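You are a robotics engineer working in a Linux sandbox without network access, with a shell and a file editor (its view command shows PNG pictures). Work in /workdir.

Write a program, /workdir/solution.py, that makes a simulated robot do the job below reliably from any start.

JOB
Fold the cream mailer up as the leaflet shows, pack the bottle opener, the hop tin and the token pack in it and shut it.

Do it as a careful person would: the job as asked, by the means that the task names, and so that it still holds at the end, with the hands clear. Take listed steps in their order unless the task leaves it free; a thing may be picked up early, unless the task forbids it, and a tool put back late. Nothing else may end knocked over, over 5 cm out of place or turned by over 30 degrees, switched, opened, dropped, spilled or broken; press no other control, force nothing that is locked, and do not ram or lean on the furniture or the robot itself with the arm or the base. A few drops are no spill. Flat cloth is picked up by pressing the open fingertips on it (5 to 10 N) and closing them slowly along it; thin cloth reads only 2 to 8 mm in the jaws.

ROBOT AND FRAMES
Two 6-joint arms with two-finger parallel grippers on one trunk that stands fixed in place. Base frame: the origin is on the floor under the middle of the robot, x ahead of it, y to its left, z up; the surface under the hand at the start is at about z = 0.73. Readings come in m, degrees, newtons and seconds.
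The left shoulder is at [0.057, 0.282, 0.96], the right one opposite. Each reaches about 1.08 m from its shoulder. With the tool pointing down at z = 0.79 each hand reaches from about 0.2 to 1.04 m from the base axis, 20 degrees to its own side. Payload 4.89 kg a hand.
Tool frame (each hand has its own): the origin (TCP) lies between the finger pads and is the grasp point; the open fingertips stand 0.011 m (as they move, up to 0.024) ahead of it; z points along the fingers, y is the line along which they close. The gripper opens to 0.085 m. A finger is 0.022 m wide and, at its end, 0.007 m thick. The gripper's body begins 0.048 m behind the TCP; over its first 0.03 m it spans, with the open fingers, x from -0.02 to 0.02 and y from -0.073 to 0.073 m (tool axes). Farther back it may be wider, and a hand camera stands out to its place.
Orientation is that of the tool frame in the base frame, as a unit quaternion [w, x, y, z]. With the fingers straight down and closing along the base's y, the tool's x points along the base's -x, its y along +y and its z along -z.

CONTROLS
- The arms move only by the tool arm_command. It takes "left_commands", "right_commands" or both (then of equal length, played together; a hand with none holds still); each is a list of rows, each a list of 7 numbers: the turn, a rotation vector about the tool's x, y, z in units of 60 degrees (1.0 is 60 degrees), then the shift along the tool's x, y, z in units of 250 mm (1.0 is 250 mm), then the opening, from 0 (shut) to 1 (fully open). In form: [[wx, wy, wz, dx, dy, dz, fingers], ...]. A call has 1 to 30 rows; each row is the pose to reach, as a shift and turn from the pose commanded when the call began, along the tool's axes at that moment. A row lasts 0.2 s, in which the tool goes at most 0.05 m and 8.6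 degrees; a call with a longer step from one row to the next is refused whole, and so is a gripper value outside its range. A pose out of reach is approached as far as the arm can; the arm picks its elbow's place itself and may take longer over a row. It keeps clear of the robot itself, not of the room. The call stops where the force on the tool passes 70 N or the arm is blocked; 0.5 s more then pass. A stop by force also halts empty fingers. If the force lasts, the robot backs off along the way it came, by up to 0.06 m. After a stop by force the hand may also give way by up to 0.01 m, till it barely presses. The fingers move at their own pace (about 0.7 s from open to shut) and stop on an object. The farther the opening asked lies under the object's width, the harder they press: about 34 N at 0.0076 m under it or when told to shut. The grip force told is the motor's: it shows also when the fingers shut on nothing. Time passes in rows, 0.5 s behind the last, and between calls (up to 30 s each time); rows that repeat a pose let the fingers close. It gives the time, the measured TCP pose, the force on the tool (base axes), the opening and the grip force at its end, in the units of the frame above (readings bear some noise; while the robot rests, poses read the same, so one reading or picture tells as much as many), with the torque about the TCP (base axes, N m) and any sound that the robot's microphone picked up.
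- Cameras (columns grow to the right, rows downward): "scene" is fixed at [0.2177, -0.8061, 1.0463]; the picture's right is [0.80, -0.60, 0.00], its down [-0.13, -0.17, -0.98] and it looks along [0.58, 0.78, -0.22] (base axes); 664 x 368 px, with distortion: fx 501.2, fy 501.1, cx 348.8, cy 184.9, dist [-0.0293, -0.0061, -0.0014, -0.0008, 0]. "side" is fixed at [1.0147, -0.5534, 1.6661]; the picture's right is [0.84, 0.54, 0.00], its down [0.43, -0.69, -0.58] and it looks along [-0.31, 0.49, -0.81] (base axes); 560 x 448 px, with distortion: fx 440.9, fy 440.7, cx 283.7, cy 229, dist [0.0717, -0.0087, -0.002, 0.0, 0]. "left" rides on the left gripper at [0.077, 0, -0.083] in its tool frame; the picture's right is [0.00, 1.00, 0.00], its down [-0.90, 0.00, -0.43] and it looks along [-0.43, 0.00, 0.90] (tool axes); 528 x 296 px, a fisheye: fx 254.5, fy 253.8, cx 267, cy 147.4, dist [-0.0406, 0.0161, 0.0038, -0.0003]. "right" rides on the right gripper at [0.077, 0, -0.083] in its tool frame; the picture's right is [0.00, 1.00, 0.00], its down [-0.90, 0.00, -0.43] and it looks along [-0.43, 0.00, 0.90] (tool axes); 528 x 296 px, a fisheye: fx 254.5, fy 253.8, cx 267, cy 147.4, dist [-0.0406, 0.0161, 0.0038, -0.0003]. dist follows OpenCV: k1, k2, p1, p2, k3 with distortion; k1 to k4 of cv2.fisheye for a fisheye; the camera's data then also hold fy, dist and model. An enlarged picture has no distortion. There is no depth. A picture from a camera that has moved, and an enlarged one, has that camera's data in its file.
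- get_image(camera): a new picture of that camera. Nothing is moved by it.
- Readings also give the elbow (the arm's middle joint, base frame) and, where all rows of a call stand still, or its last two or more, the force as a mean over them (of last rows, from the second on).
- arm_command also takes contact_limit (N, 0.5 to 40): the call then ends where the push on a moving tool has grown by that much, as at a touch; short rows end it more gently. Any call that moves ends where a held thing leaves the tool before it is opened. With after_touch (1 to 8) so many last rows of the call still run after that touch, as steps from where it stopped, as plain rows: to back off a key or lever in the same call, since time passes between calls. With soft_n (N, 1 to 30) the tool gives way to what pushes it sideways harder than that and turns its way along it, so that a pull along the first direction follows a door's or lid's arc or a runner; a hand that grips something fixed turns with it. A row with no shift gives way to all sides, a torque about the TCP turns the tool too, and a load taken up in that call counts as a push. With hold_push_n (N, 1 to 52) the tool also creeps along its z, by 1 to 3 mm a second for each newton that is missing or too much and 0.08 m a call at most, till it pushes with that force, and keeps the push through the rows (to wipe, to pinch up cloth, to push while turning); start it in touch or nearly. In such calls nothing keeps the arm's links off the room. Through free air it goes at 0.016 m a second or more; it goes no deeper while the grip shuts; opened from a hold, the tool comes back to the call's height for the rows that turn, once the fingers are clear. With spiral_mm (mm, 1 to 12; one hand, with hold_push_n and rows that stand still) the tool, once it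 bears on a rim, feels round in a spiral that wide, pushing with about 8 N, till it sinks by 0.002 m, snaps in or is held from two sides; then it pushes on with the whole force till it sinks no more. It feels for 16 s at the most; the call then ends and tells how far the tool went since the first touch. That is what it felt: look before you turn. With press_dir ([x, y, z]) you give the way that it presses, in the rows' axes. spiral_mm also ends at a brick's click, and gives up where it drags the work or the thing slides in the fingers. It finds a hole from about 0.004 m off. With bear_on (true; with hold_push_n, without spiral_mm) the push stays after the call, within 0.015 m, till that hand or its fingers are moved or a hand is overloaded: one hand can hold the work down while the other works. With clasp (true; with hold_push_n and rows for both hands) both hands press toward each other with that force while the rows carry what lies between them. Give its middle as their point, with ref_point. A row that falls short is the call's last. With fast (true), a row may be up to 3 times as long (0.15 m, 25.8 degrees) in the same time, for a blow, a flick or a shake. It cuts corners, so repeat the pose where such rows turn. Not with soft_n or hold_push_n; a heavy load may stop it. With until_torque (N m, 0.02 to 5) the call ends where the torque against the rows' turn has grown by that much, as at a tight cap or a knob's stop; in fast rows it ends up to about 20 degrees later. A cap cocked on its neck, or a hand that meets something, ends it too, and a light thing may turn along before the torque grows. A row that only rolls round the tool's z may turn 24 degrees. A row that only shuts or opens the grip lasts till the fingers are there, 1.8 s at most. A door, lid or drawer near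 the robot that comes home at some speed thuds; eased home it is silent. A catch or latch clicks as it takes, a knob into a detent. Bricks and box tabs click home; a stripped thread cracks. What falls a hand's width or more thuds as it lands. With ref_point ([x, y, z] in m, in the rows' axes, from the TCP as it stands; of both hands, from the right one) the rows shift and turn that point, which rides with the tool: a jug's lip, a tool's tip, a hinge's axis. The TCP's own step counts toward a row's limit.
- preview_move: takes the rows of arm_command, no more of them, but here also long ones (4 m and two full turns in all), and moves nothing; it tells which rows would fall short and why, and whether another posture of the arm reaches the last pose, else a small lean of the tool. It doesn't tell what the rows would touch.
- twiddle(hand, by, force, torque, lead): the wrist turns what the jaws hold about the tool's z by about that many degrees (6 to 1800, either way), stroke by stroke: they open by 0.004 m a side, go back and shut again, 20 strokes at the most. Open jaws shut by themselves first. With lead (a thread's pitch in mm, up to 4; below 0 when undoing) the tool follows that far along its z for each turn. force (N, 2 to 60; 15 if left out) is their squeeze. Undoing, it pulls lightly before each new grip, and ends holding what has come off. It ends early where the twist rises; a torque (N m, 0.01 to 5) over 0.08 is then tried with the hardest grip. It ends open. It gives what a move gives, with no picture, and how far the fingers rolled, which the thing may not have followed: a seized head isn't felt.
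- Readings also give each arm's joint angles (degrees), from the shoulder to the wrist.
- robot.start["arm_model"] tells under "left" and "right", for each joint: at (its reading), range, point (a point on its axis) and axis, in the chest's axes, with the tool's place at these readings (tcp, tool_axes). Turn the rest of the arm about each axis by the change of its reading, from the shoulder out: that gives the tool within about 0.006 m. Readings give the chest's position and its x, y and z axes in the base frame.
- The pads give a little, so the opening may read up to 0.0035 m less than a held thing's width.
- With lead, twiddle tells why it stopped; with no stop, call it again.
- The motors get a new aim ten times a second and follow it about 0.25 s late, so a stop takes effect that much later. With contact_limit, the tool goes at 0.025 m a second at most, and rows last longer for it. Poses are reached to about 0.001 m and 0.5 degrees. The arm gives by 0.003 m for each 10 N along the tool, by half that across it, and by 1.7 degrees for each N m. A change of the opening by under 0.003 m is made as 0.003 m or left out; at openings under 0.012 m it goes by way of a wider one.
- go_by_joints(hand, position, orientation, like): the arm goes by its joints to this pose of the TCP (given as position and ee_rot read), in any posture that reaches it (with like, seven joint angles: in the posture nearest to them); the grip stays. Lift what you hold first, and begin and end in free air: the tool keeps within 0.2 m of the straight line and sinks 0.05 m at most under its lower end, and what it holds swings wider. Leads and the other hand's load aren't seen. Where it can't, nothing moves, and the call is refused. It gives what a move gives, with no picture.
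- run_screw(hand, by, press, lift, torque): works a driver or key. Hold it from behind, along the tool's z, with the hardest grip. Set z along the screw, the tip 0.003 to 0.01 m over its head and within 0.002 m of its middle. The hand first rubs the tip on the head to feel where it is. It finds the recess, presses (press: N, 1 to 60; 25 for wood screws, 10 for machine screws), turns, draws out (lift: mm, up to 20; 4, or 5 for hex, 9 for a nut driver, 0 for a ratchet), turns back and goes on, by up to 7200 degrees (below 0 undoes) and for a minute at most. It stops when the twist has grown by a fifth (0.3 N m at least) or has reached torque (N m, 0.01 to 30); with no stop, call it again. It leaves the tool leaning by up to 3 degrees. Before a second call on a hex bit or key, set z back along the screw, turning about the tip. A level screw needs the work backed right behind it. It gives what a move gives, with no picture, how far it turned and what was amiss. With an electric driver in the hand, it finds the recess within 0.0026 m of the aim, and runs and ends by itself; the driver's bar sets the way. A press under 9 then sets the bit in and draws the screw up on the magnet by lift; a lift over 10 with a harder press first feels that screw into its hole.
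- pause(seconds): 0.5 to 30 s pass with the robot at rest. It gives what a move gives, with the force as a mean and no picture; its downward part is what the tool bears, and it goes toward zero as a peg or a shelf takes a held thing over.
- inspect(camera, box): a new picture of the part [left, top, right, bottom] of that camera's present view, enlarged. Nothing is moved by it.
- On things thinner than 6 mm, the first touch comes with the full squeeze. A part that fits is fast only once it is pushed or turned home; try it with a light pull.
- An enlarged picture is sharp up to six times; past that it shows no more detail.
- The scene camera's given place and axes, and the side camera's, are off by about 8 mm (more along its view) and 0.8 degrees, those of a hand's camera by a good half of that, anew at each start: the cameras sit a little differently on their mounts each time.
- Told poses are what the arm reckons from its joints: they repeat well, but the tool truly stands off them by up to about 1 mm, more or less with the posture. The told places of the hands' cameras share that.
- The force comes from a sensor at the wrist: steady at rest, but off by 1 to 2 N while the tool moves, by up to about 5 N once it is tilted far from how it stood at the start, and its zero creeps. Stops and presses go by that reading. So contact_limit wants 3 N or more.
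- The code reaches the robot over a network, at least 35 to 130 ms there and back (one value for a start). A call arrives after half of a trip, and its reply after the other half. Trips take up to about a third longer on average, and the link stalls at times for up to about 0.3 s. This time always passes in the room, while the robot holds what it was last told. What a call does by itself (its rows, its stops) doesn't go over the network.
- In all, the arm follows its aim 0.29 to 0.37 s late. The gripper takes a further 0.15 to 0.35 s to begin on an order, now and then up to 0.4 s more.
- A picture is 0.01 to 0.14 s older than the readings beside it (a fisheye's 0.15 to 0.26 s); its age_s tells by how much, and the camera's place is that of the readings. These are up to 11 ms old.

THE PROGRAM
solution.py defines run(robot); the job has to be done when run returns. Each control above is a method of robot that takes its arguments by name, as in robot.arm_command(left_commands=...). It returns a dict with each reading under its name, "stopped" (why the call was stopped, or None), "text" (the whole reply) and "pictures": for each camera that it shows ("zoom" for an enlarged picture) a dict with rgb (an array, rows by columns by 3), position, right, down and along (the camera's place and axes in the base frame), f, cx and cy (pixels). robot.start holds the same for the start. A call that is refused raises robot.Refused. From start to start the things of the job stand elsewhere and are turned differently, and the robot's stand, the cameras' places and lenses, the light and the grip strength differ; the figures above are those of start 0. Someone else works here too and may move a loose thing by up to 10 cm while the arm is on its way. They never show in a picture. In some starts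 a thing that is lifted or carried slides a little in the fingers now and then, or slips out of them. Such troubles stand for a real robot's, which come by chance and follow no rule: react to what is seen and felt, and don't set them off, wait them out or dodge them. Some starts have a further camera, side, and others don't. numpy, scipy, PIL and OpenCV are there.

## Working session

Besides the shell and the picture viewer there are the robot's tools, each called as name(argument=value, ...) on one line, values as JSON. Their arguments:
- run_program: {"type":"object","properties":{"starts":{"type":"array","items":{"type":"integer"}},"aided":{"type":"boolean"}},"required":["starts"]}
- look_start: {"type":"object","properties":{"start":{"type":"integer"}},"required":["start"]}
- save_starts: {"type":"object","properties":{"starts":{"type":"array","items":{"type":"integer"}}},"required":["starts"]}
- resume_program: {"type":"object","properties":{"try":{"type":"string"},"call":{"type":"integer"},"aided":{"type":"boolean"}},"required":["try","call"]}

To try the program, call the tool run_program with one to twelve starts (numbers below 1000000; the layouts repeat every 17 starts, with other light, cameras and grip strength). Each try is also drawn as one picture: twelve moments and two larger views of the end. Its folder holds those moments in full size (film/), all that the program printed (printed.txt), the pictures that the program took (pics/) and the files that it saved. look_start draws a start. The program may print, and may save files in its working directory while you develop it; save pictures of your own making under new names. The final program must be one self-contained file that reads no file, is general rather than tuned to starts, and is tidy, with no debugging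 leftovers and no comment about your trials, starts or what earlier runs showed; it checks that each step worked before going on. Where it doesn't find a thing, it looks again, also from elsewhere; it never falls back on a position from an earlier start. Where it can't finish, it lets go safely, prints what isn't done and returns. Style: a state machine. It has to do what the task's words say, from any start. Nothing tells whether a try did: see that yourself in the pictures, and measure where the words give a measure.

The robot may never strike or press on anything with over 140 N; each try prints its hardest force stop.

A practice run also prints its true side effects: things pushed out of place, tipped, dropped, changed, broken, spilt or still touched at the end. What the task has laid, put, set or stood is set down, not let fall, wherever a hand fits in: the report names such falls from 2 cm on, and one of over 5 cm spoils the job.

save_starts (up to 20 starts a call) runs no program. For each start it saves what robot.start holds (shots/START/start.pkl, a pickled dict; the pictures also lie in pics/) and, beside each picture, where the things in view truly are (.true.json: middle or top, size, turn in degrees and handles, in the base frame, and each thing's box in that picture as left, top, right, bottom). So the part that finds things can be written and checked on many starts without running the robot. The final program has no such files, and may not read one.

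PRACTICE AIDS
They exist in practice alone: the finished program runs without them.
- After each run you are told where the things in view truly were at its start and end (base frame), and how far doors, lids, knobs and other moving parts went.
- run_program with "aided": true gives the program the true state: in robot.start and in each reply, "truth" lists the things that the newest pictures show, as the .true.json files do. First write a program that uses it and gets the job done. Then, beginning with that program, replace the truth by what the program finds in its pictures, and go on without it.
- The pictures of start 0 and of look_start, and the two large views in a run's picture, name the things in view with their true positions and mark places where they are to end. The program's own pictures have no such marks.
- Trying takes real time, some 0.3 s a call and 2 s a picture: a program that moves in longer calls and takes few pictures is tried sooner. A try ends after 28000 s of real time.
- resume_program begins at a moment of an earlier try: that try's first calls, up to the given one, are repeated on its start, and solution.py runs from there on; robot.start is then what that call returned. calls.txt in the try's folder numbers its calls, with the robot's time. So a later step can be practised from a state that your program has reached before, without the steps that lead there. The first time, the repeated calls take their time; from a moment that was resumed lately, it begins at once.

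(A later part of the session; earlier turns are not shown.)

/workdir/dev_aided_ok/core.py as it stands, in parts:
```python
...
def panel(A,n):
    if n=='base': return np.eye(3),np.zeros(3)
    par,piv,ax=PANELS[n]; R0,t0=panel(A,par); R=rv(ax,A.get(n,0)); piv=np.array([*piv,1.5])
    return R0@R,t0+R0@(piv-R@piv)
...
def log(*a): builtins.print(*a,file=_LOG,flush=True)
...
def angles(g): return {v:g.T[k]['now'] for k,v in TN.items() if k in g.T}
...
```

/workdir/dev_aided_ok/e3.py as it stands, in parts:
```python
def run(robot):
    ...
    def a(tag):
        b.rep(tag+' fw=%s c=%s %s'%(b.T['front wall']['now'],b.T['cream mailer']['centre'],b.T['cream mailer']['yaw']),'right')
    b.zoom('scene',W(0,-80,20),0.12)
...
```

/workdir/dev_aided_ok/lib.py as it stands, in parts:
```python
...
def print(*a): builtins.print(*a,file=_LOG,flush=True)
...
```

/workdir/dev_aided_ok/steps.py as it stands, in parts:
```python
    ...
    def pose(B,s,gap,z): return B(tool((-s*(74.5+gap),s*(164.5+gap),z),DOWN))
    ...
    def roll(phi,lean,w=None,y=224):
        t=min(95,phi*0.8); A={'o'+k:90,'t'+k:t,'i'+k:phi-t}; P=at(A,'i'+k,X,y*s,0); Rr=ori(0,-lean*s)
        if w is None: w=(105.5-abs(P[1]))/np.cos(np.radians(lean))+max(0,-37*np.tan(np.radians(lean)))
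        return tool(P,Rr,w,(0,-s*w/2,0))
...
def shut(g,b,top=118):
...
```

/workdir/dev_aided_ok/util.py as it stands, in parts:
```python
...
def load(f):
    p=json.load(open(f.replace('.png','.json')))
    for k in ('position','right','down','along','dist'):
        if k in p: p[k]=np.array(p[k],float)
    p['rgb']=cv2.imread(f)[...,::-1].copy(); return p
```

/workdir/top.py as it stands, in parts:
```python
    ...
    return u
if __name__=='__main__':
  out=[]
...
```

View /workdir/m.png

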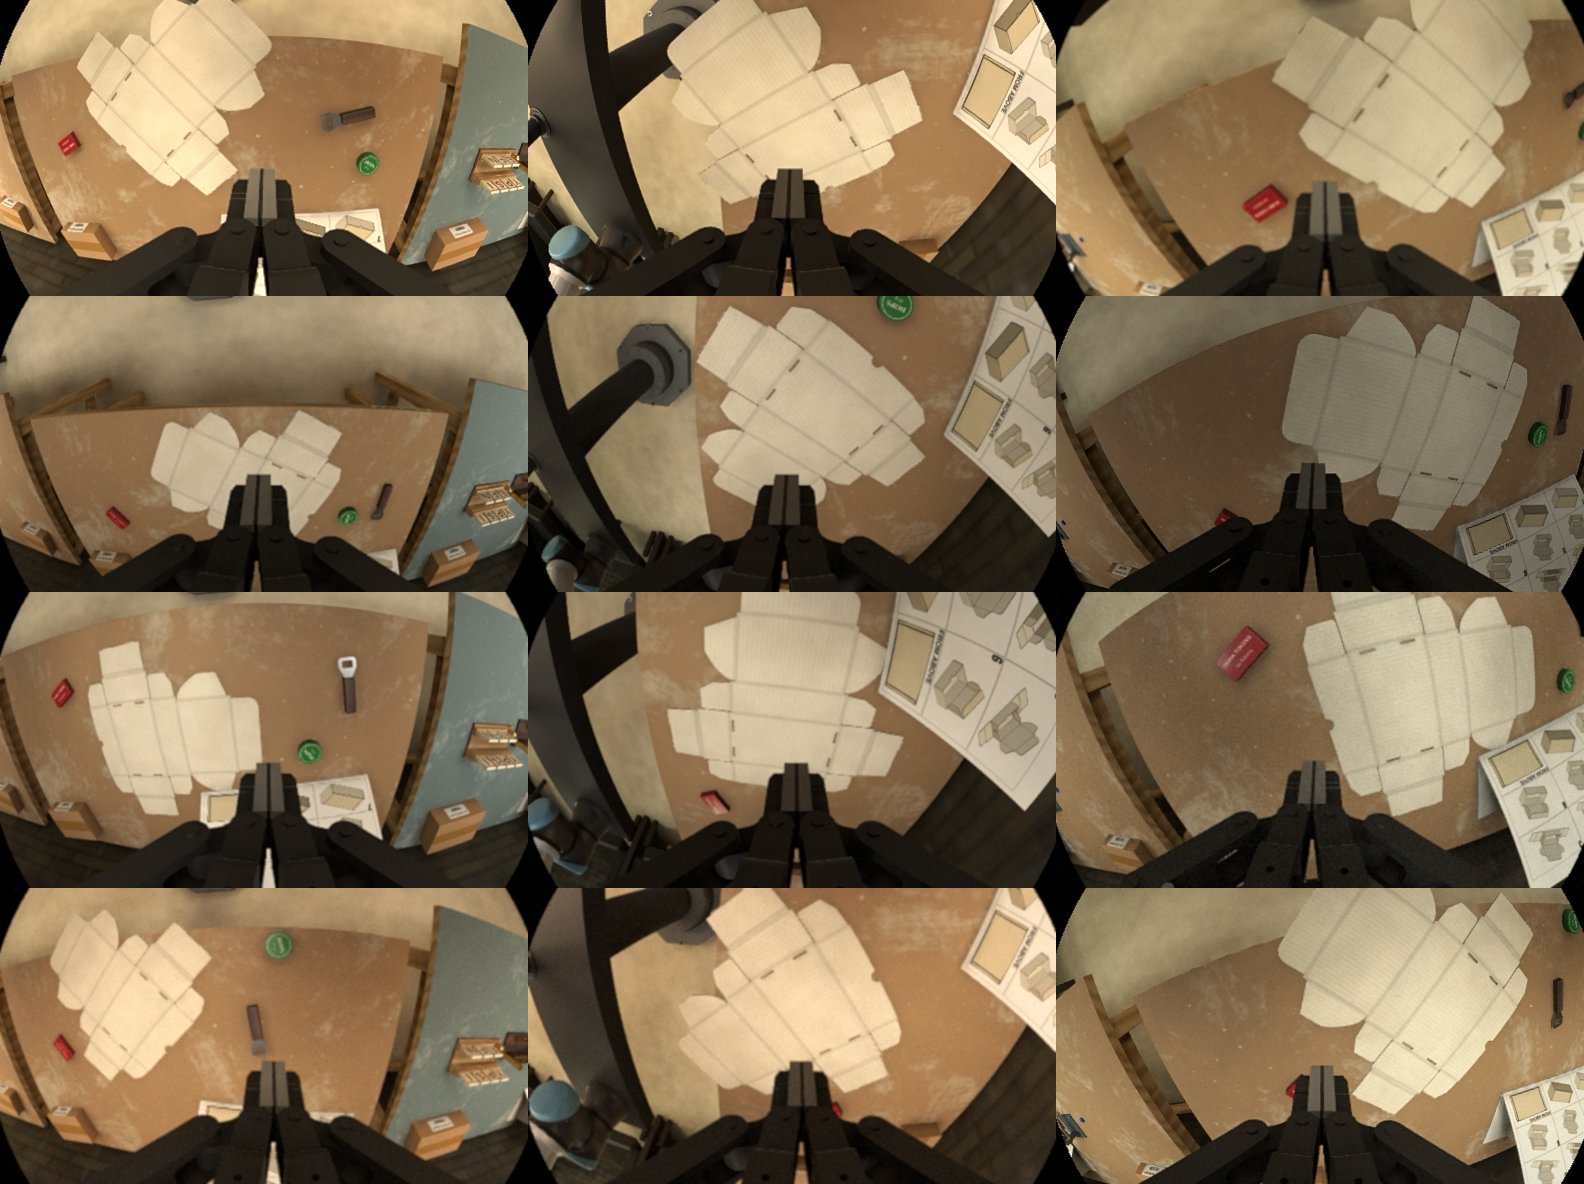

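```bash
cd /workdir && ls runs/028_start0/pics | grep png; ls runs/027_start18/pics | grep png | head -20; mkdir -p src && cat > src/a_geom.py <<'E'
"""Folds the cream mailer, packs the opener, the tin and the token pack in it and shuts it.

Lengths are in mm and angles in degrees. In the mailer's own frame X runs from the middle of its
bottom toward the lid, Y to the left and Z up from the table. A hand or side is +1 (left) or -1
(right). A pose is (TCP position, rotation matrix, opening).
"""
import re

import cv2
import numpy as np
from scipy.spatial.transform import Rotation

EX, EY, EZ = np.eye(3)
DOWN = np.diag([-1.0, 1.0, -1.0])
TABLE = 730.0
CARD = 3.0
HAND = {1: 'left', -1: 'right'}
SIDE = {1: 'L', -1: 'R'}


class Setback(Exception):
    """A step did not work out; it may be tried again."""


# ---------------------------------------------------------------------------------------------
# Geometry
# ---------------------------------------------------------------------------------------------

def turn(axis, angle):
    return cv2.Rodrigues(np.asarray(axis, float) * np.radians(angle))[0]


def wrap(angle, period=360):
    return (angle + period / 2) % period - period / 2


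def aim(ahead=0, left=0, roll=0):
    """The tool pointing down, rolled, then tipped to point ahead and to the left."""
    return turn(EX, left) @ turn(EY, -ahead) @ DOWN @ turn(EZ, roll)


def tip_reach(opening):
    """How far the fingertips stand ahead of the TCP."""
    return np.sqrt(57.5 ** 2 - (opening / 2 - 5.7) ** 2) - 34.5


def tip_at(point, rot, opening=0, offset=(0, 0, 0)):
    """The pose that brings the middle of the fingertips, plus a tool offset, to the point."""
    lever = np.add(offset, (0, 0, tip_reach(opening)))
    return np.asarray(point, float) - rot @ lever, rot, opening


def touching(point, normal, rot, gap=0):
    """The pose in which the shut fingertips just touch a face at the point."""
    normal = np.asarray(normal, float)
    stand_off = 11 * abs(rot[:, 0] @ normal) + 7.5 * abs(rot[:, 1] @ normal) + gap
    return tip_at(np.add(point, stand_off * normal), rot)


def shifted(pose, x=0, y=0, z=0):
    return pose[0] + (x, y, z), pose[1], pose[2]


def opened(pose, opening):
    return pose[0], pose[1], opening


def swung(pose, axis, angle, pivot):
    rot = turn(axis, angle)
    return rot @ (pose[0] - pivot) + pivot, rot @ pose[1], pose[2]


class Frame:
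    """A place and heading on the table. Called with a pose, it gives that pose in the base frame."""

    def __init__(self, x, y, yaw, z=0.0):
        self.x, self.y, self.yaw = x, y, yaw
        self.origin = np.array([x, y, TABLE + z])
        self.rot = turn(EZ, yaw)

    def point(self, local):
        return np.asarray(local, float) @ self.rot.T + self.origin

    def local(self, point):
        return (np.asarray(point, float) - self.origin) @ self.rot

    def __call__(self, pose):
        return self.point(pose[0]), self.rot @ pose[1], pose[2]


class Slab:
    """A convex outline with a thickness; it may hang on another slab by a crease."""

    def __init__(self, outline, parent=None, pivot=(0, 0), axis=EX, z=(0, CARD)):
        corners = np.array(outline, float)
        if cv2.contourArea(corners.astype(np.float32), True) < 0:
            corners = corners[::-1]
        self.corners, self.parent, self.axis, self.z = corners, parent, axis, z
        self.pivot = np.array([*pivot, CARD / 2])
        sides = np.roll(corners, -1, 0) - corners
        lengths = np.linalg.norm(sides, axis=1)
        self.normals = sides[:, ::-1] * (1, -1) / lengths[:, None]
        self.offsets = (self.normals * corners).sum(1)
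        rim = []
        for corner, side, length, normal in zip(corners, sides, lengths, self.normals):
            count = int(length / 7 + 0.5)
            for k in range(count):
                rim += [[*(corner + side * (k + 0.5) / count), level, *side / length, 0, *normal, 0] for level in z]
        self.rim, self.along, self.outward = np.split(np.array(rim), 3, axis=1)

    def covers(self, points, margin=0.0):
        return (points[:, :2] @ self.normals.T < self.offsets + margin).all(1)


def mailer_panels():
    """F and B are the front and back walls. Per side: e ears, o outer wall, t its top, i inner wall, w wing."""
    def both_halves(half):
        return half + [(x, -y) for x, y in half[::-1]]

    panels = {
        'base': Slab(both_halves([(-61.6, 103.2), (61.6, 103.2)])),
        'F': Slab(both_halves([(-124.5, 100), (-61.6, 100)]), 'base', (-61.6, 0), EY),
        'B': Slab(both_halves([(61.6, 100), (124.5, 100)]), 'base', (61.6, 0), -EY),
        'lid': Slab(both_halves([(124.5, 93), (244, 93)]), 'B', (124.5, 0), -EY),
        'flap': Slab(both_halves([(244, 88), (278, 88), (294, 82), (300.5, 66)]), 'lid', (244, 0), -EY),
    }
    ear = [(123, 100), (121, 132), (107.5, 157), (69, 157), (65, 153), (65, 100)]
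    wing = [(127, 92), (140, 119), (163, 138), (177.5, 146), (218, 146), (237, 92)]
    for s, k in SIDE.items():
        for name, parent, crease, outline in (
                ('eF', 'F', 100, [(-x, y) for x, y in ear]),
                ('eB', 'B', 100, ear),
                ('o', 'base', 103.2, [(-63.5, 103.2), (63.5, 103.2), (63.5, 166.3), (-63.5, 166.3)]),
                ('t', 'o' + k, 166.3, [(-60, 166.3), (60, 166.3), (60, 173.2), (-60, 173.2)]),
                ('i', 't' + k, 173.2, [(-59.5, 173.2), (59.5, 173.2), (56, 234.5), (-56, 234.5)]),
                ('w', 'lid', 92, wing)):
            panels[name + k] = Slab([(x, y * s) for x, y in outline], parent, (0, crease * s), EX * s)
    return panels


MAILER = mailer_panels()
ITEMS = {
    'bottle opener': {
        'handle': Slab([(-60, -12), (17, -12), (17, 12), (-60, 12)], z=(0, 18)),
        'head': Slab([(17, -9), (40, -19), (55, -19), (60, -14), (60, 14), (55, 19), (40, 19), (17, 9)], z=(7.5, 10.5))},
    'token pack': {'pack': Slab([(-37.5, -23), (37.5, -23), (37.5, 23), (-37.5, 23)], z=(0, 18))},
    'hop tin': {'tin': Slab([27.2 * turn(EZ, a)[:2, 0] for a in range(0, 360, 18)], z=(0, 19))},
}


def placement(folds, name, model=MAILER):
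    """Rotation and shift that take a panel from the flat blank to where the folds put it."""
    slab = model[name]
    if slab.parent is None:
        return np.eye(3), np.zeros(3)
    rot, shift = placement(folds, slab.parent, model)
    fold = turn(slab.axis, folds.get(name, 0))
    return rot @ fold, shift + rot @ (slab.pivot - fold @ slab.pivot)


def on_panel(folds, name, x, y, z=CARD / 2):
    rot, shift = placement(folds, name)
    return rot @ (x, y, z) + shift


def outer_normal(folds, name):
    return -placement(folds, name)[0][:, 2]


def pushing(folds, name, x, y, rot, gap=0):
    """The shut fingertips on the outer face of a panel."""
    return touching(on_panel(folds, name, x, y, 0), outer_normal(folds, name), rot, gap)


E
cat > src/b_vis.py <<'E'
# ---------------------------------------------------------------------------------------------
# Pictures
# ---------------------------------------------------------------------------------------------

OWN_FINGERS = np.array([(-25, 14), (25, 14), (42, 36), (50, 80), (92, 72), (215, 160),
                        (-215, 160), (-92, 72), (-50, 80), (-42, 36)])


def sample(image, pixels):
    flat = pixels.reshape(-1, 2).astype(np.float32)
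    padded = np.resize(flat, (len(flat) // 512 + 1, 512, 2))
    values = cv2.remap(image, padded, None, cv2.INTER_LINEAR, borderMode=cv2.BORDER_CONSTANT)
    return values.reshape(-1, *image.shape[2:])[:len(flat)].reshape(*pixels.shape[:-1], *image.shape[2:])


class View:
    """A picture of a hand's camera, taken with the fingers shut.

    mount holds the shift and turn by which that camera sits off its told place.
    """

    def __init__(self, picture, mount):
        self.lens, self.mount = picture, mount
        self.told_origin = np.array(picture['position']) * 1000
        self.told_axes = np.array([picture['right'], picture['down'], picture['along']])
        self.colour = np.log(cv2.GaussianBlur(picture['rgb'].astype(np.float32), (0, 0), 0.6) + 10)
        height, width = self.colour.shape[:2]
        centre = np.array([picture['cx'], picture['cy']])
        self.clear = np.zeros((height, width), np.float32)
        cv2.circle(self.clear, tuple(map(int, centre)), int(picture['f']), 1, -1)
        cv2.fillPoly(self.clear, [(OWN_FINGERS * picture['f'] / 254.5 + centre).astype(np.int32)], 0)
        self.clear[:2] = self.clear[-2:] = 0
        gx, gy = (cv2.Sobel(self.colour, cv2.CV_32F, *order) / 8 for order in ((1, 0), (0, 1)))
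        tensor = np.dstack([(gx * gx).mean(2), (gx * gy).mean(2), (gy * gy).mean(2)]) * self.clear[..., None]
        self.tensors = {blur: cv2.GaussianBlur(tensor, (0, 0), blur) if blur else tensor for blur in (0, 1.5, 3)}

    @property
    def origin(self):
        return self.told_origin + self.mount[:3] @ self.told_axes

    def project(self, points):
        seen = (points - self.origin) @ (turn(self.mount[3:], 1) @ self.told_axes).T
        off_axis = np.hypot(seen[..., 0], seen[..., 1]) + 1e-9
        angle = np.arctan2(off_axis, seen[..., 2])
        radius = angle * np.polyval([*self.lens['dist'][3::-1], 1], np.minimum(angle, 1.3) ** 2)
        scale = (radius / off_axis)[..., None] * (self.lens['f'], self.lens['fy'])
        return seen[..., :2] * scale + (self.lens['cx'], self.lens['cy'])

    def project_edges(self, points, along):
        """The pixels of edge points, and the unit normals of the edges there."""
        pixels = self.project(points)
        step = self.project(points + along) - pixels
        return pixels, step[..., ::-1] * (1, -1) / (np.linalg.norm(step, axis=-1, keepdims=True) + 1e-9)

    def contrast(self, pixels, normals, blur=0):
        """How much more the colour changes across the normals than along the edge."""
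        xx, xy, yy = np.moveaxis(sample(self.tensors[blur], pixels), -1, 0)
        across = xx * normals[..., 0] ** 2 + 2 * xy * normals[..., 0] * normals[..., 1] + yy * normals[..., 1] ** 2
        return np.sqrt(np.maximum(across - 1.5 * (xx + yy - across), 0))

    def colours(self, points):
        """The log colours at the points, and whether they are in clear view."""
        pixels = self.project(points)
        return sample(self.colour, pixels), sample(self.clear, pixels) > 0.99


class Shape:
    """A model of slabs with its place (x, y, yaw, z) and fold angles, to be matched with views."""

    def __init__(self, model, state):
        self.model, self.state = model, dict(state)

    @property
    def frame(self):
        return Frame(self.state['x'], self.state['y'], self.state['yaw'], self.state.get('z', 0))

    def rims(self):
        """Points along all slab edges with their directions and outward normals, in the shape's frame."""
        parts = []
        for name, slab in self.model.items():
            rot, shift = placement(self.state, name, self.model)
            middle = slab.rim * (1, 1, 0) + (0, 0, np.mean(slab.z))
            parts.append(np.hstack([slab.rim @ rot.T + shift, slab.along @ rot.T, slab.outward @ rot.T,
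                                    (middle + 2.5 * slab.outward) @ rot.T + shift]))
        return np.split(np.vstack(parts), 4, axis=1)

    def hidden(self, points, view):
        """Which of the points, given in the shape's frame, the shape hides from the view."""
        eye = self.frame.local(view.origin)
        hidden = np.zeros(len(points), bool)
        for name, slab in self.model.items():
            rot, shift = placement(self.state, name, self.model)
            start, end = (points - shift) @ rot, (eye - shift) @ rot
            for level in slab.z:
                part = (level - start[:, 2]) / (end[2] - start[:, 2] + 1e-9)
                hidden |= (part > 1e-4) & (part < 1) & slab.covers(start + part[:, None] * (end - start))
        return hidden

    def showing(self, views, names=None):
        """For each view, the indices of the rim points that should show as edges in it."""
        points, _, outward, beside = self.rims()
        free = np.concatenate([np.full(len(slab.rim), names is None or name in names)
                               for name, slab in self.model.items()])
        for name, slab in self.model.items():
            rot, shift = placement(self.state, name, self.model)
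            local = (beside - shift) @ rot
            free &= ~(slab.covers(local, 0.3) & (local[:, 2] > slab.z[0] - 0.3) & (local[:, 2] < slab.z[1] + 0.3))
        free = np.flatnonzero(free)
        chosen = []
        for view in views:
            clear = sample(view.clear, view.project(self.frame.point(points[free]))) > 0.99
            chosen.append(free[clear & ~self.hidden(points[free] + 0.2 * outward[free], view)])
        return chosen

    def edges(self, views, chosen):
        points, along, _, _ = self.rims()
        frame = self.frame
        return [view.project_edges(frame.point(points[k]), along[k] @ frame.rot.T) for view, k in zip(views, chosen)]

    def support(self, views, names=None, blur=0):
        """From 0 to 1, how well the pictures bear out the edges that should show."""
        values = np.concatenate([view.contrast(*edge, blur)
                                 for view, edge in zip(views, self.edges(views, self.showing(views, names)))])
        return float((values / (values + 0.04)).sum() / (len(values) + 8))

    def search(self, views, reach, swing, step, keep=1):
        """Tries a grid of shifts and turns; returns the best few states."""
        points, along, _, _ = self.rims()
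        chosen = [k[::max(1, len(k) // 90)] for k in self.showing(views)]
        line = np.arange(-reach, reach + 0.1, step)
        shifts = np.array([(dx, dy, 0) for dx in line for dy in line])
        yaw_step = np.degrees(step / np.linalg.norm(points[:, :2], axis=1).max()) * 1.2
        found = []
        for dyaw in np.linspace(-swing, swing, 2 * int(np.ceil(swing / yaw_step)) + 1):
            frame = Frame(self.state['x'], self.state['y'], self.state['yaw'] + dyaw, self.state.get('z', 0))
            score = np.zeros(len(shifts))
            for view, k in zip(views, chosen):
                if len(k):
                    normals = view.project_edges(frame.point(points[k]), along[k] @ frame.rot.T)[1]
                    pixels = view.project(frame.point(points[k]) + shifts[:, None])
                    values = view.contrast(pixels, normals, 3 if step > 5 else 1.5)
                    score += (values / (values + 0.04)).sum(1)
            best = score.argmax()
            found.append((score[best], dict(self.state, x=frame.x + shifts[best, 0], y=frame.y + shifts[best, 1],
                                            yaw=frame.yaw)))
        return [state for _, state in sorted(found, key=lambda pair: -pair[0])[:keep]]

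    def scan(self, views, fold, angles, names):
        """Sets a fold to the angle at which the named panels match best."""
        scores = [Shape(self.model, {**self.state, fold: a}).support(views, names, 1.5) for a in angles]
        self.state[fold] = float(angles[int(np.argmax(scores))])

    def fit(self, views, keys=('x', 'y', 'yaw'), windows=(6, 4, 3, 2), mounts=()):
        """Pulls the edges onto the pictures' by adjusting the keys of the state and any camera mounts."""
        slots = [(self.state, key) for key in keys] + [(mount, k) for mount in mounts for k in range(6)]
        spreads = np.array([20.0] * len(keys) + [3, 3, 3, 0.5, 0.5, 0.5] * len(mounts))
        for key in keys:
            self.state.setdefault(key, 0.0)
        prior = np.array([holder[key] for holder, key in slots[:len(keys)]] + [0.0] * 6 * len(mounts))
        for window in windows:
            chosen = self.showing(views)
            edges = self.edges(views, chosen)
            steps = np.arange(-window, window + 0.1, 0.25)
            misses, weights = [], []
            for view, (pixels, normals) in zip(views, edges):
                profile = view.contrast(pixels[:, None] + steps[:, None] * normals[:, None], normals[:, None])
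                profile = profile * np.exp(-0.5 * (steps / (1.2 * window)) ** 2)
                peak = profile.max(1, keepdims=True)
                near = np.abs(steps - steps[profile.argmax(1)][:, None]) < 1.3
                mass = np.maximum(profile - 0.6 * peak, 0) * near + 1e-9
                misses.append((mass * steps).sum(1) / mass.sum(1))
                weights.append(peak[:, 0] ** 2 / (peak[:, 0] ** 2 + 0.05 ** 2))
            misses, weights = np.concatenate(misses), np.concatenate(weights)
            slopes = []
            for holder, key in slots:
                holder[key] += 0.05
                slopes.append(np.concatenate([((moved[0] - pixels) * normals).sum(1) / 0.05 for moved, (pixels, normals)
                                              in zip(self.edges(views, chosen), edges)]))
                holder[key] -= 0.05
            slopes = np.array(slopes).T
            drift = np.array([holder[key] for holder, key in slots]) - prior
            change = np.zeros(len(slots))
            for _ in range(5):
                robust = 0.3 * weights / (1 + ((misses - slopes @ change) / (0.3 * window)) ** 2)
                change = np.linalg.solve(slopes.T * robust @ slopes + np.diag(spreads ** -2),
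                                         slopes.T * robust @ misses - drift / spreads ** 2)
            for (holder, key), delta in zip(slots, change):
                holder[key] += delta
        return self


class TopView:
    """The views laid flat on a grid over the table, rows along x and columns along y."""

    def __init__(self, views, low=(250, -800), high=(1300, 850), cell=4.0, height=CARD):
        self.low, self.cell = np.array(low, float), cell
        x, y = np.meshgrid(*(np.arange(a, b, cell) for a, b in zip(low, high)), indexing='ij')
        self.points = np.dstack([x, y, np.full_like(x, TABLE + height)])
        self.layers = [view.colours(self.points) for view in views]

    def place(self, scores):
        return self.low + self.cell * np.array(np.unravel_index(scores.argmax(), scores.shape))

    def cells(self, points):
        return np.round((points[..., :2] - self.low) / self.cell).astype(np.int32)

    def outline(self, shape):
        """The cells that a flat shape covers."""
        mask = np.zeros(self.points.shape[:2], np.uint8)
        for slab in shape.model.values():
            corners = shape.frame.point(np.c_[slab.corners, np.zeros(len(slab.corners))])
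            cv2.fillPoly(mask, [self.cells(corners)[:, ::-1].copy()], 1)
        return mask


def footprint(model, yaw, cell, size):
    """The model's outline, turned, as a square mask about its origin."""
    mask = np.zeros((2 * size + 1, 2 * size + 1), np.uint8)
    for slab in model.values():
        corners = slab.corners @ turn(EZ, yaw)[:2, :2].T / cell + size
        cv2.fillPoly(mask, [np.round(corners[:, ::-1] * 8).astype(np.int32)], 1, shift=3)
    return mask


def best_match(top, evidence, model, yaws, size, band):
    """Where and how turned the evidence is highest inside the model's outline and lowest around it."""
    best = (-np.inf, None)
    ring = np.ones((2 * band + 1, 2 * band + 1), np.uint8)
    for yaw in yaws:
        inside = footprint(model, yaw, top.cell, size)
        around = cv2.dilate(inside, ring) - inside
        kernel = inside / inside.sum() - around / around.sum()
        scores = cv2.filter2D(evidence.astype(np.float32), -1, kernel.astype(np.float32),
                              borderType=cv2.BORDER_CONSTANT)
        if scores.max() > best[0]:
            x, y = top.place(scores)
            best = (float(scores.max()), {'x': x, 'y': y, 'yaw': float(yaw)})
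    return best


def table_colour(view):
    """The log colour of the table: the warmer half of what lies in the middle of the reach."""
    x, y = np.meshgrid(np.arange(560, 900, 10.0), np.arange(-450, 560, 10.0))
    colours, clear = view.colours(np.dstack([x, y, np.full_like(x, TABLE)]))
    colours = colours[clear]
    warmth = colours[:, 0] - colours[:, 2]
    return np.median(colours[warmth > np.percentile(warmth, 55)], 0)


def paleness(top, views):
    """From -1 (table) to 1 (card, paper or floor), averaged over the views that see each cell."""
    total, count = 0.0, 1e-3
    for view, (colours, clear) in zip(views, top.layers):
        tint = colours - table_colour(view)
        total = total + np.clip((tint[..., 2] - tint[..., 0]) / 0.12 - 1.4, -1, 1) * clear
        count = count + clear
    return total / count


def find_blank(views):
    top = TopView(views, cell=6.0)
    _, state = best_match(top, paleness(top, views), MAILER, range(0, 360, 4), 60, 4)
    blank = Shape(MAILER, state)
    blank.state = blank.search(views, 9, 3, 3)[0]
    return blank.fit(views)


E
cat > /tmp/v1.py <<'E'
import pickle,time,glob
exec(open('/workdir/src/a_geom.py').read()+open('/workdir/src/b_vis.py').read())
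np.set_printoptions(precision=1,suppress=True,linewidth=200)
def truth(d):
    T={t['name']:t for t in d['truth']}; T.update({t['name']:t for t in d['T'].values()}); t=T['cream mailer']; return T,np.array([t['centre'][0]*1000,t['centre'][1]*1000,t['yaw']+90])
def load(f):
    d=pickle.load(open(f,'rb')); M={c:np.zeros(6) for c in('left','right')}
    V={t:[View(d[t][c],M[c]) for c in M] for t in('survey','sides','front')}
    return d,M,V
def draw(sh,views,sc=2):
    out=[]
    for v,(px,n) in zip(views,sh.edges(views,sh.showing(views))):
        im=cv2.resize(v.lens['rgb'],None,fx=sc,fy=sc,interpolation=cv2.INTER_CUBIC)
        for p in px: cv2.circle(im,tuple(np.round((p+.5)*sc-.5).astype(int)),1,(0,0,255),-1)
        out.append(im)
    return out
if __name__=='__main__':
  acc=0;cnt=0
  for f in sorted(glob.glob('/workdir/runs/028_*/data.pkl')):
    d,M,V=load(f); T,tr=truth(d); t0=time.time()
    b=find_blank(V['survey']); err=lambda b: np.array([b.state['x']-tr[0],b.state['y']-tr[1],wrap(b.state['yaw']-tr[2])])
    e0=err(b); t1=time.time()
    b.fit(V['survey']+V['sides'],windows=(9,7,5,3,2,2),mounts=list(M.values())); t2=time.time()
    e=[err(Shape(MAILER,b.state).fit([v])) for v in V['front']]
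    print(f[18:26],e0,err(b),*e,M['left'],M['right'],'%.2f %.1f %.1f'%(b.support(V['survey']+V['sides']),t1-t0,t2-t1))
    x,y=np.meshgrid(np.arange(320,-140,-.5),np.arange(250,-250,-.5),indexing='ij'); P=b.frame.point(np.dstack([x,y,0*x+3]))
    for v in V['sides']+V['front']:
        c,ok=v.colours(P); c=c-table_colour(v); acc=acc+c*ok[...,None]; cnt=cnt+ok[...,None]
  im=np.clip(np.exp(acc/(cnt+1e-6))*(150,105,70),0,255).astype(np.uint8)
  np.save('/tmp/avg.npy',acc/(cnt+1e-6))
  for s in MAILER.values(): cv2.polylines(im,[np.round(np.c_[(250-s.corners[:,1])*2,(320-s.corners[:,0])*2]*8).astype(np.int32)],True,(0,0,255),1,cv2.LINE_AA,3)
  cv2.imwrite('/workdir/m.png',im[...,::-1])
E
python3 /tmp/v1.py
```

```text
000_left.png
000_right.png
000_scene.png
000_side.png
002_left.png
003_right.png
006_left.png
007_right.png
009_left.png
010_right.png
209_zoom.png
210_scene.png
222_zoom.png
232_zoom.png
start0/d [-1.3 -2.2 -1. ] [-1.6 -1.7 -0.7] [ 0.3 -1.  -0.8] [-0.5 -0.3 -0.5] [-1.5 -1.9 -5.4 -0.3  0.3  0.2] [ 5.5  0.2  3.5 -0.3  0.  -0.2] 0.74 0.4 0.2
start10/ [-0.6 -1.9  0.6] [ 0.3 -1.1  0.1] [ 0.5 -1.  -0. ] [ 0.5 -0.2  0.1] [-0.9 -0.6  4.6  0.1  0.1 -0.3] [-0.4 -2.3 13.2  0.3  0.5 -0.1] 0.74 0.3 0.2
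start12/ [-5.1  4.2 -1.1] [ 0.1 -0.6 -0.4] [-0.1  1.1 -0.6] [-1.   0.1 -0.5] [-3.   0.4 -0.   0.1  0.1  0.7] [-0.1 -3.2 -5.1  0.3 -0.4  0.4] 0.72 0.3 0.2
start2/d [ 2.   2.3 -0.2] [-1.5 -0.6 -0.8] [-1.7  0.6 -0.7] [-1.4  1.  -0.7] [-2.1 -3.9  9.6 -0.3 -0.1 -0.7] [-0.3  0.1 -0.4  0.2  0.5 -0.3] 0.72 0.3 0.2
start3/d [-3.3 -0.3  0.3] [-0.8 -0.7  0.3] [-1.4 -1.   0.2] [-0.7  0.6  0.5] [2.1 2.7 7.2 0.4 0.1 0.1] [ 0.1 -0.4  6.7 -0.1 -0.1 -0.1] 0.68 0.3 0.2
start4/d [-5.5 -4.6  0.1] [-1.4 -2.2  0.3] [-0.6 -1.3  0.3] [-2.9 -1.2  0.3] [ 2.5  0.7  5.3  0.3  0.2 -0.1] [ 4.   1.8  0.4  0.4 -0.4  0.1] 0.76 0.3 0.2
start8/d [ 2.4 -0.3 -0.7] [-1.1 -0.5 -0.6] [-0.8 -1.  -0.6] [-0.5  0.1 -0.5] [-0.6 -1.8 -1.4 -0.   0.1 -0.1] [ 1.4 -1.  -0.8 -0.2 -0.   0.4] 0.76 0.4 0.2
start9/d [-9.3 -2.9  0.1] [-1.6 -1.1 -0.1] [-1.  -1.3 -0.1] [-2.2  0.1 -0.1] [-0.8  1.9  4.6  0.6 -0.1  0. ] [ 4.2  0.4 -5.7  0.4 -0.3  0.1] 0.73 0.4 0.2
```

View /workdir/m.png

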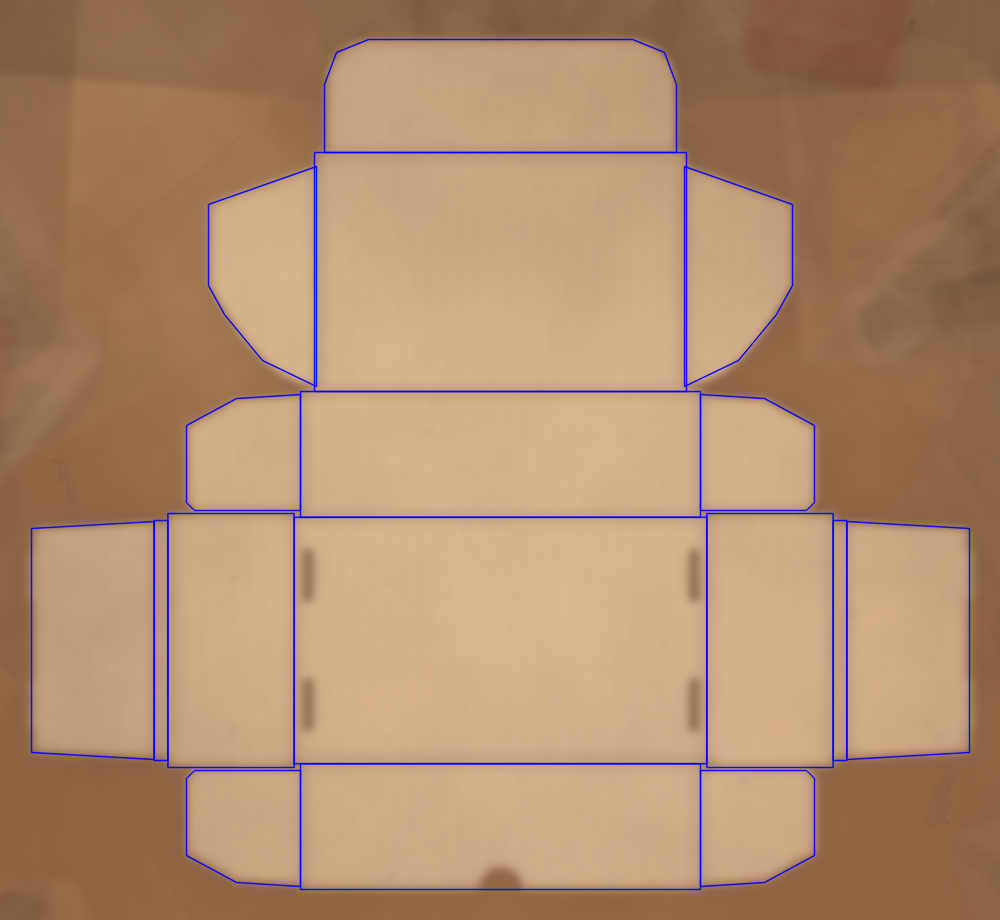

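```bash
cd /workdir && ls && wc -l src/* dev/core.py dev/steps.py dev/sim.py
```

```text
__pycache__
dev
dev_aided_ok
geo.py
m.png
m2.png
m_scene.png
mk.sh
mont.py
pics
runs
shots
solution.py
src
start0
summ.py
t.py
top.py
  174 src/a_geom.py
  267 src/b_vis.py
  124 dev/core.py
  212 dev/steps.py
  158 dev/sim.py
  935 total
```

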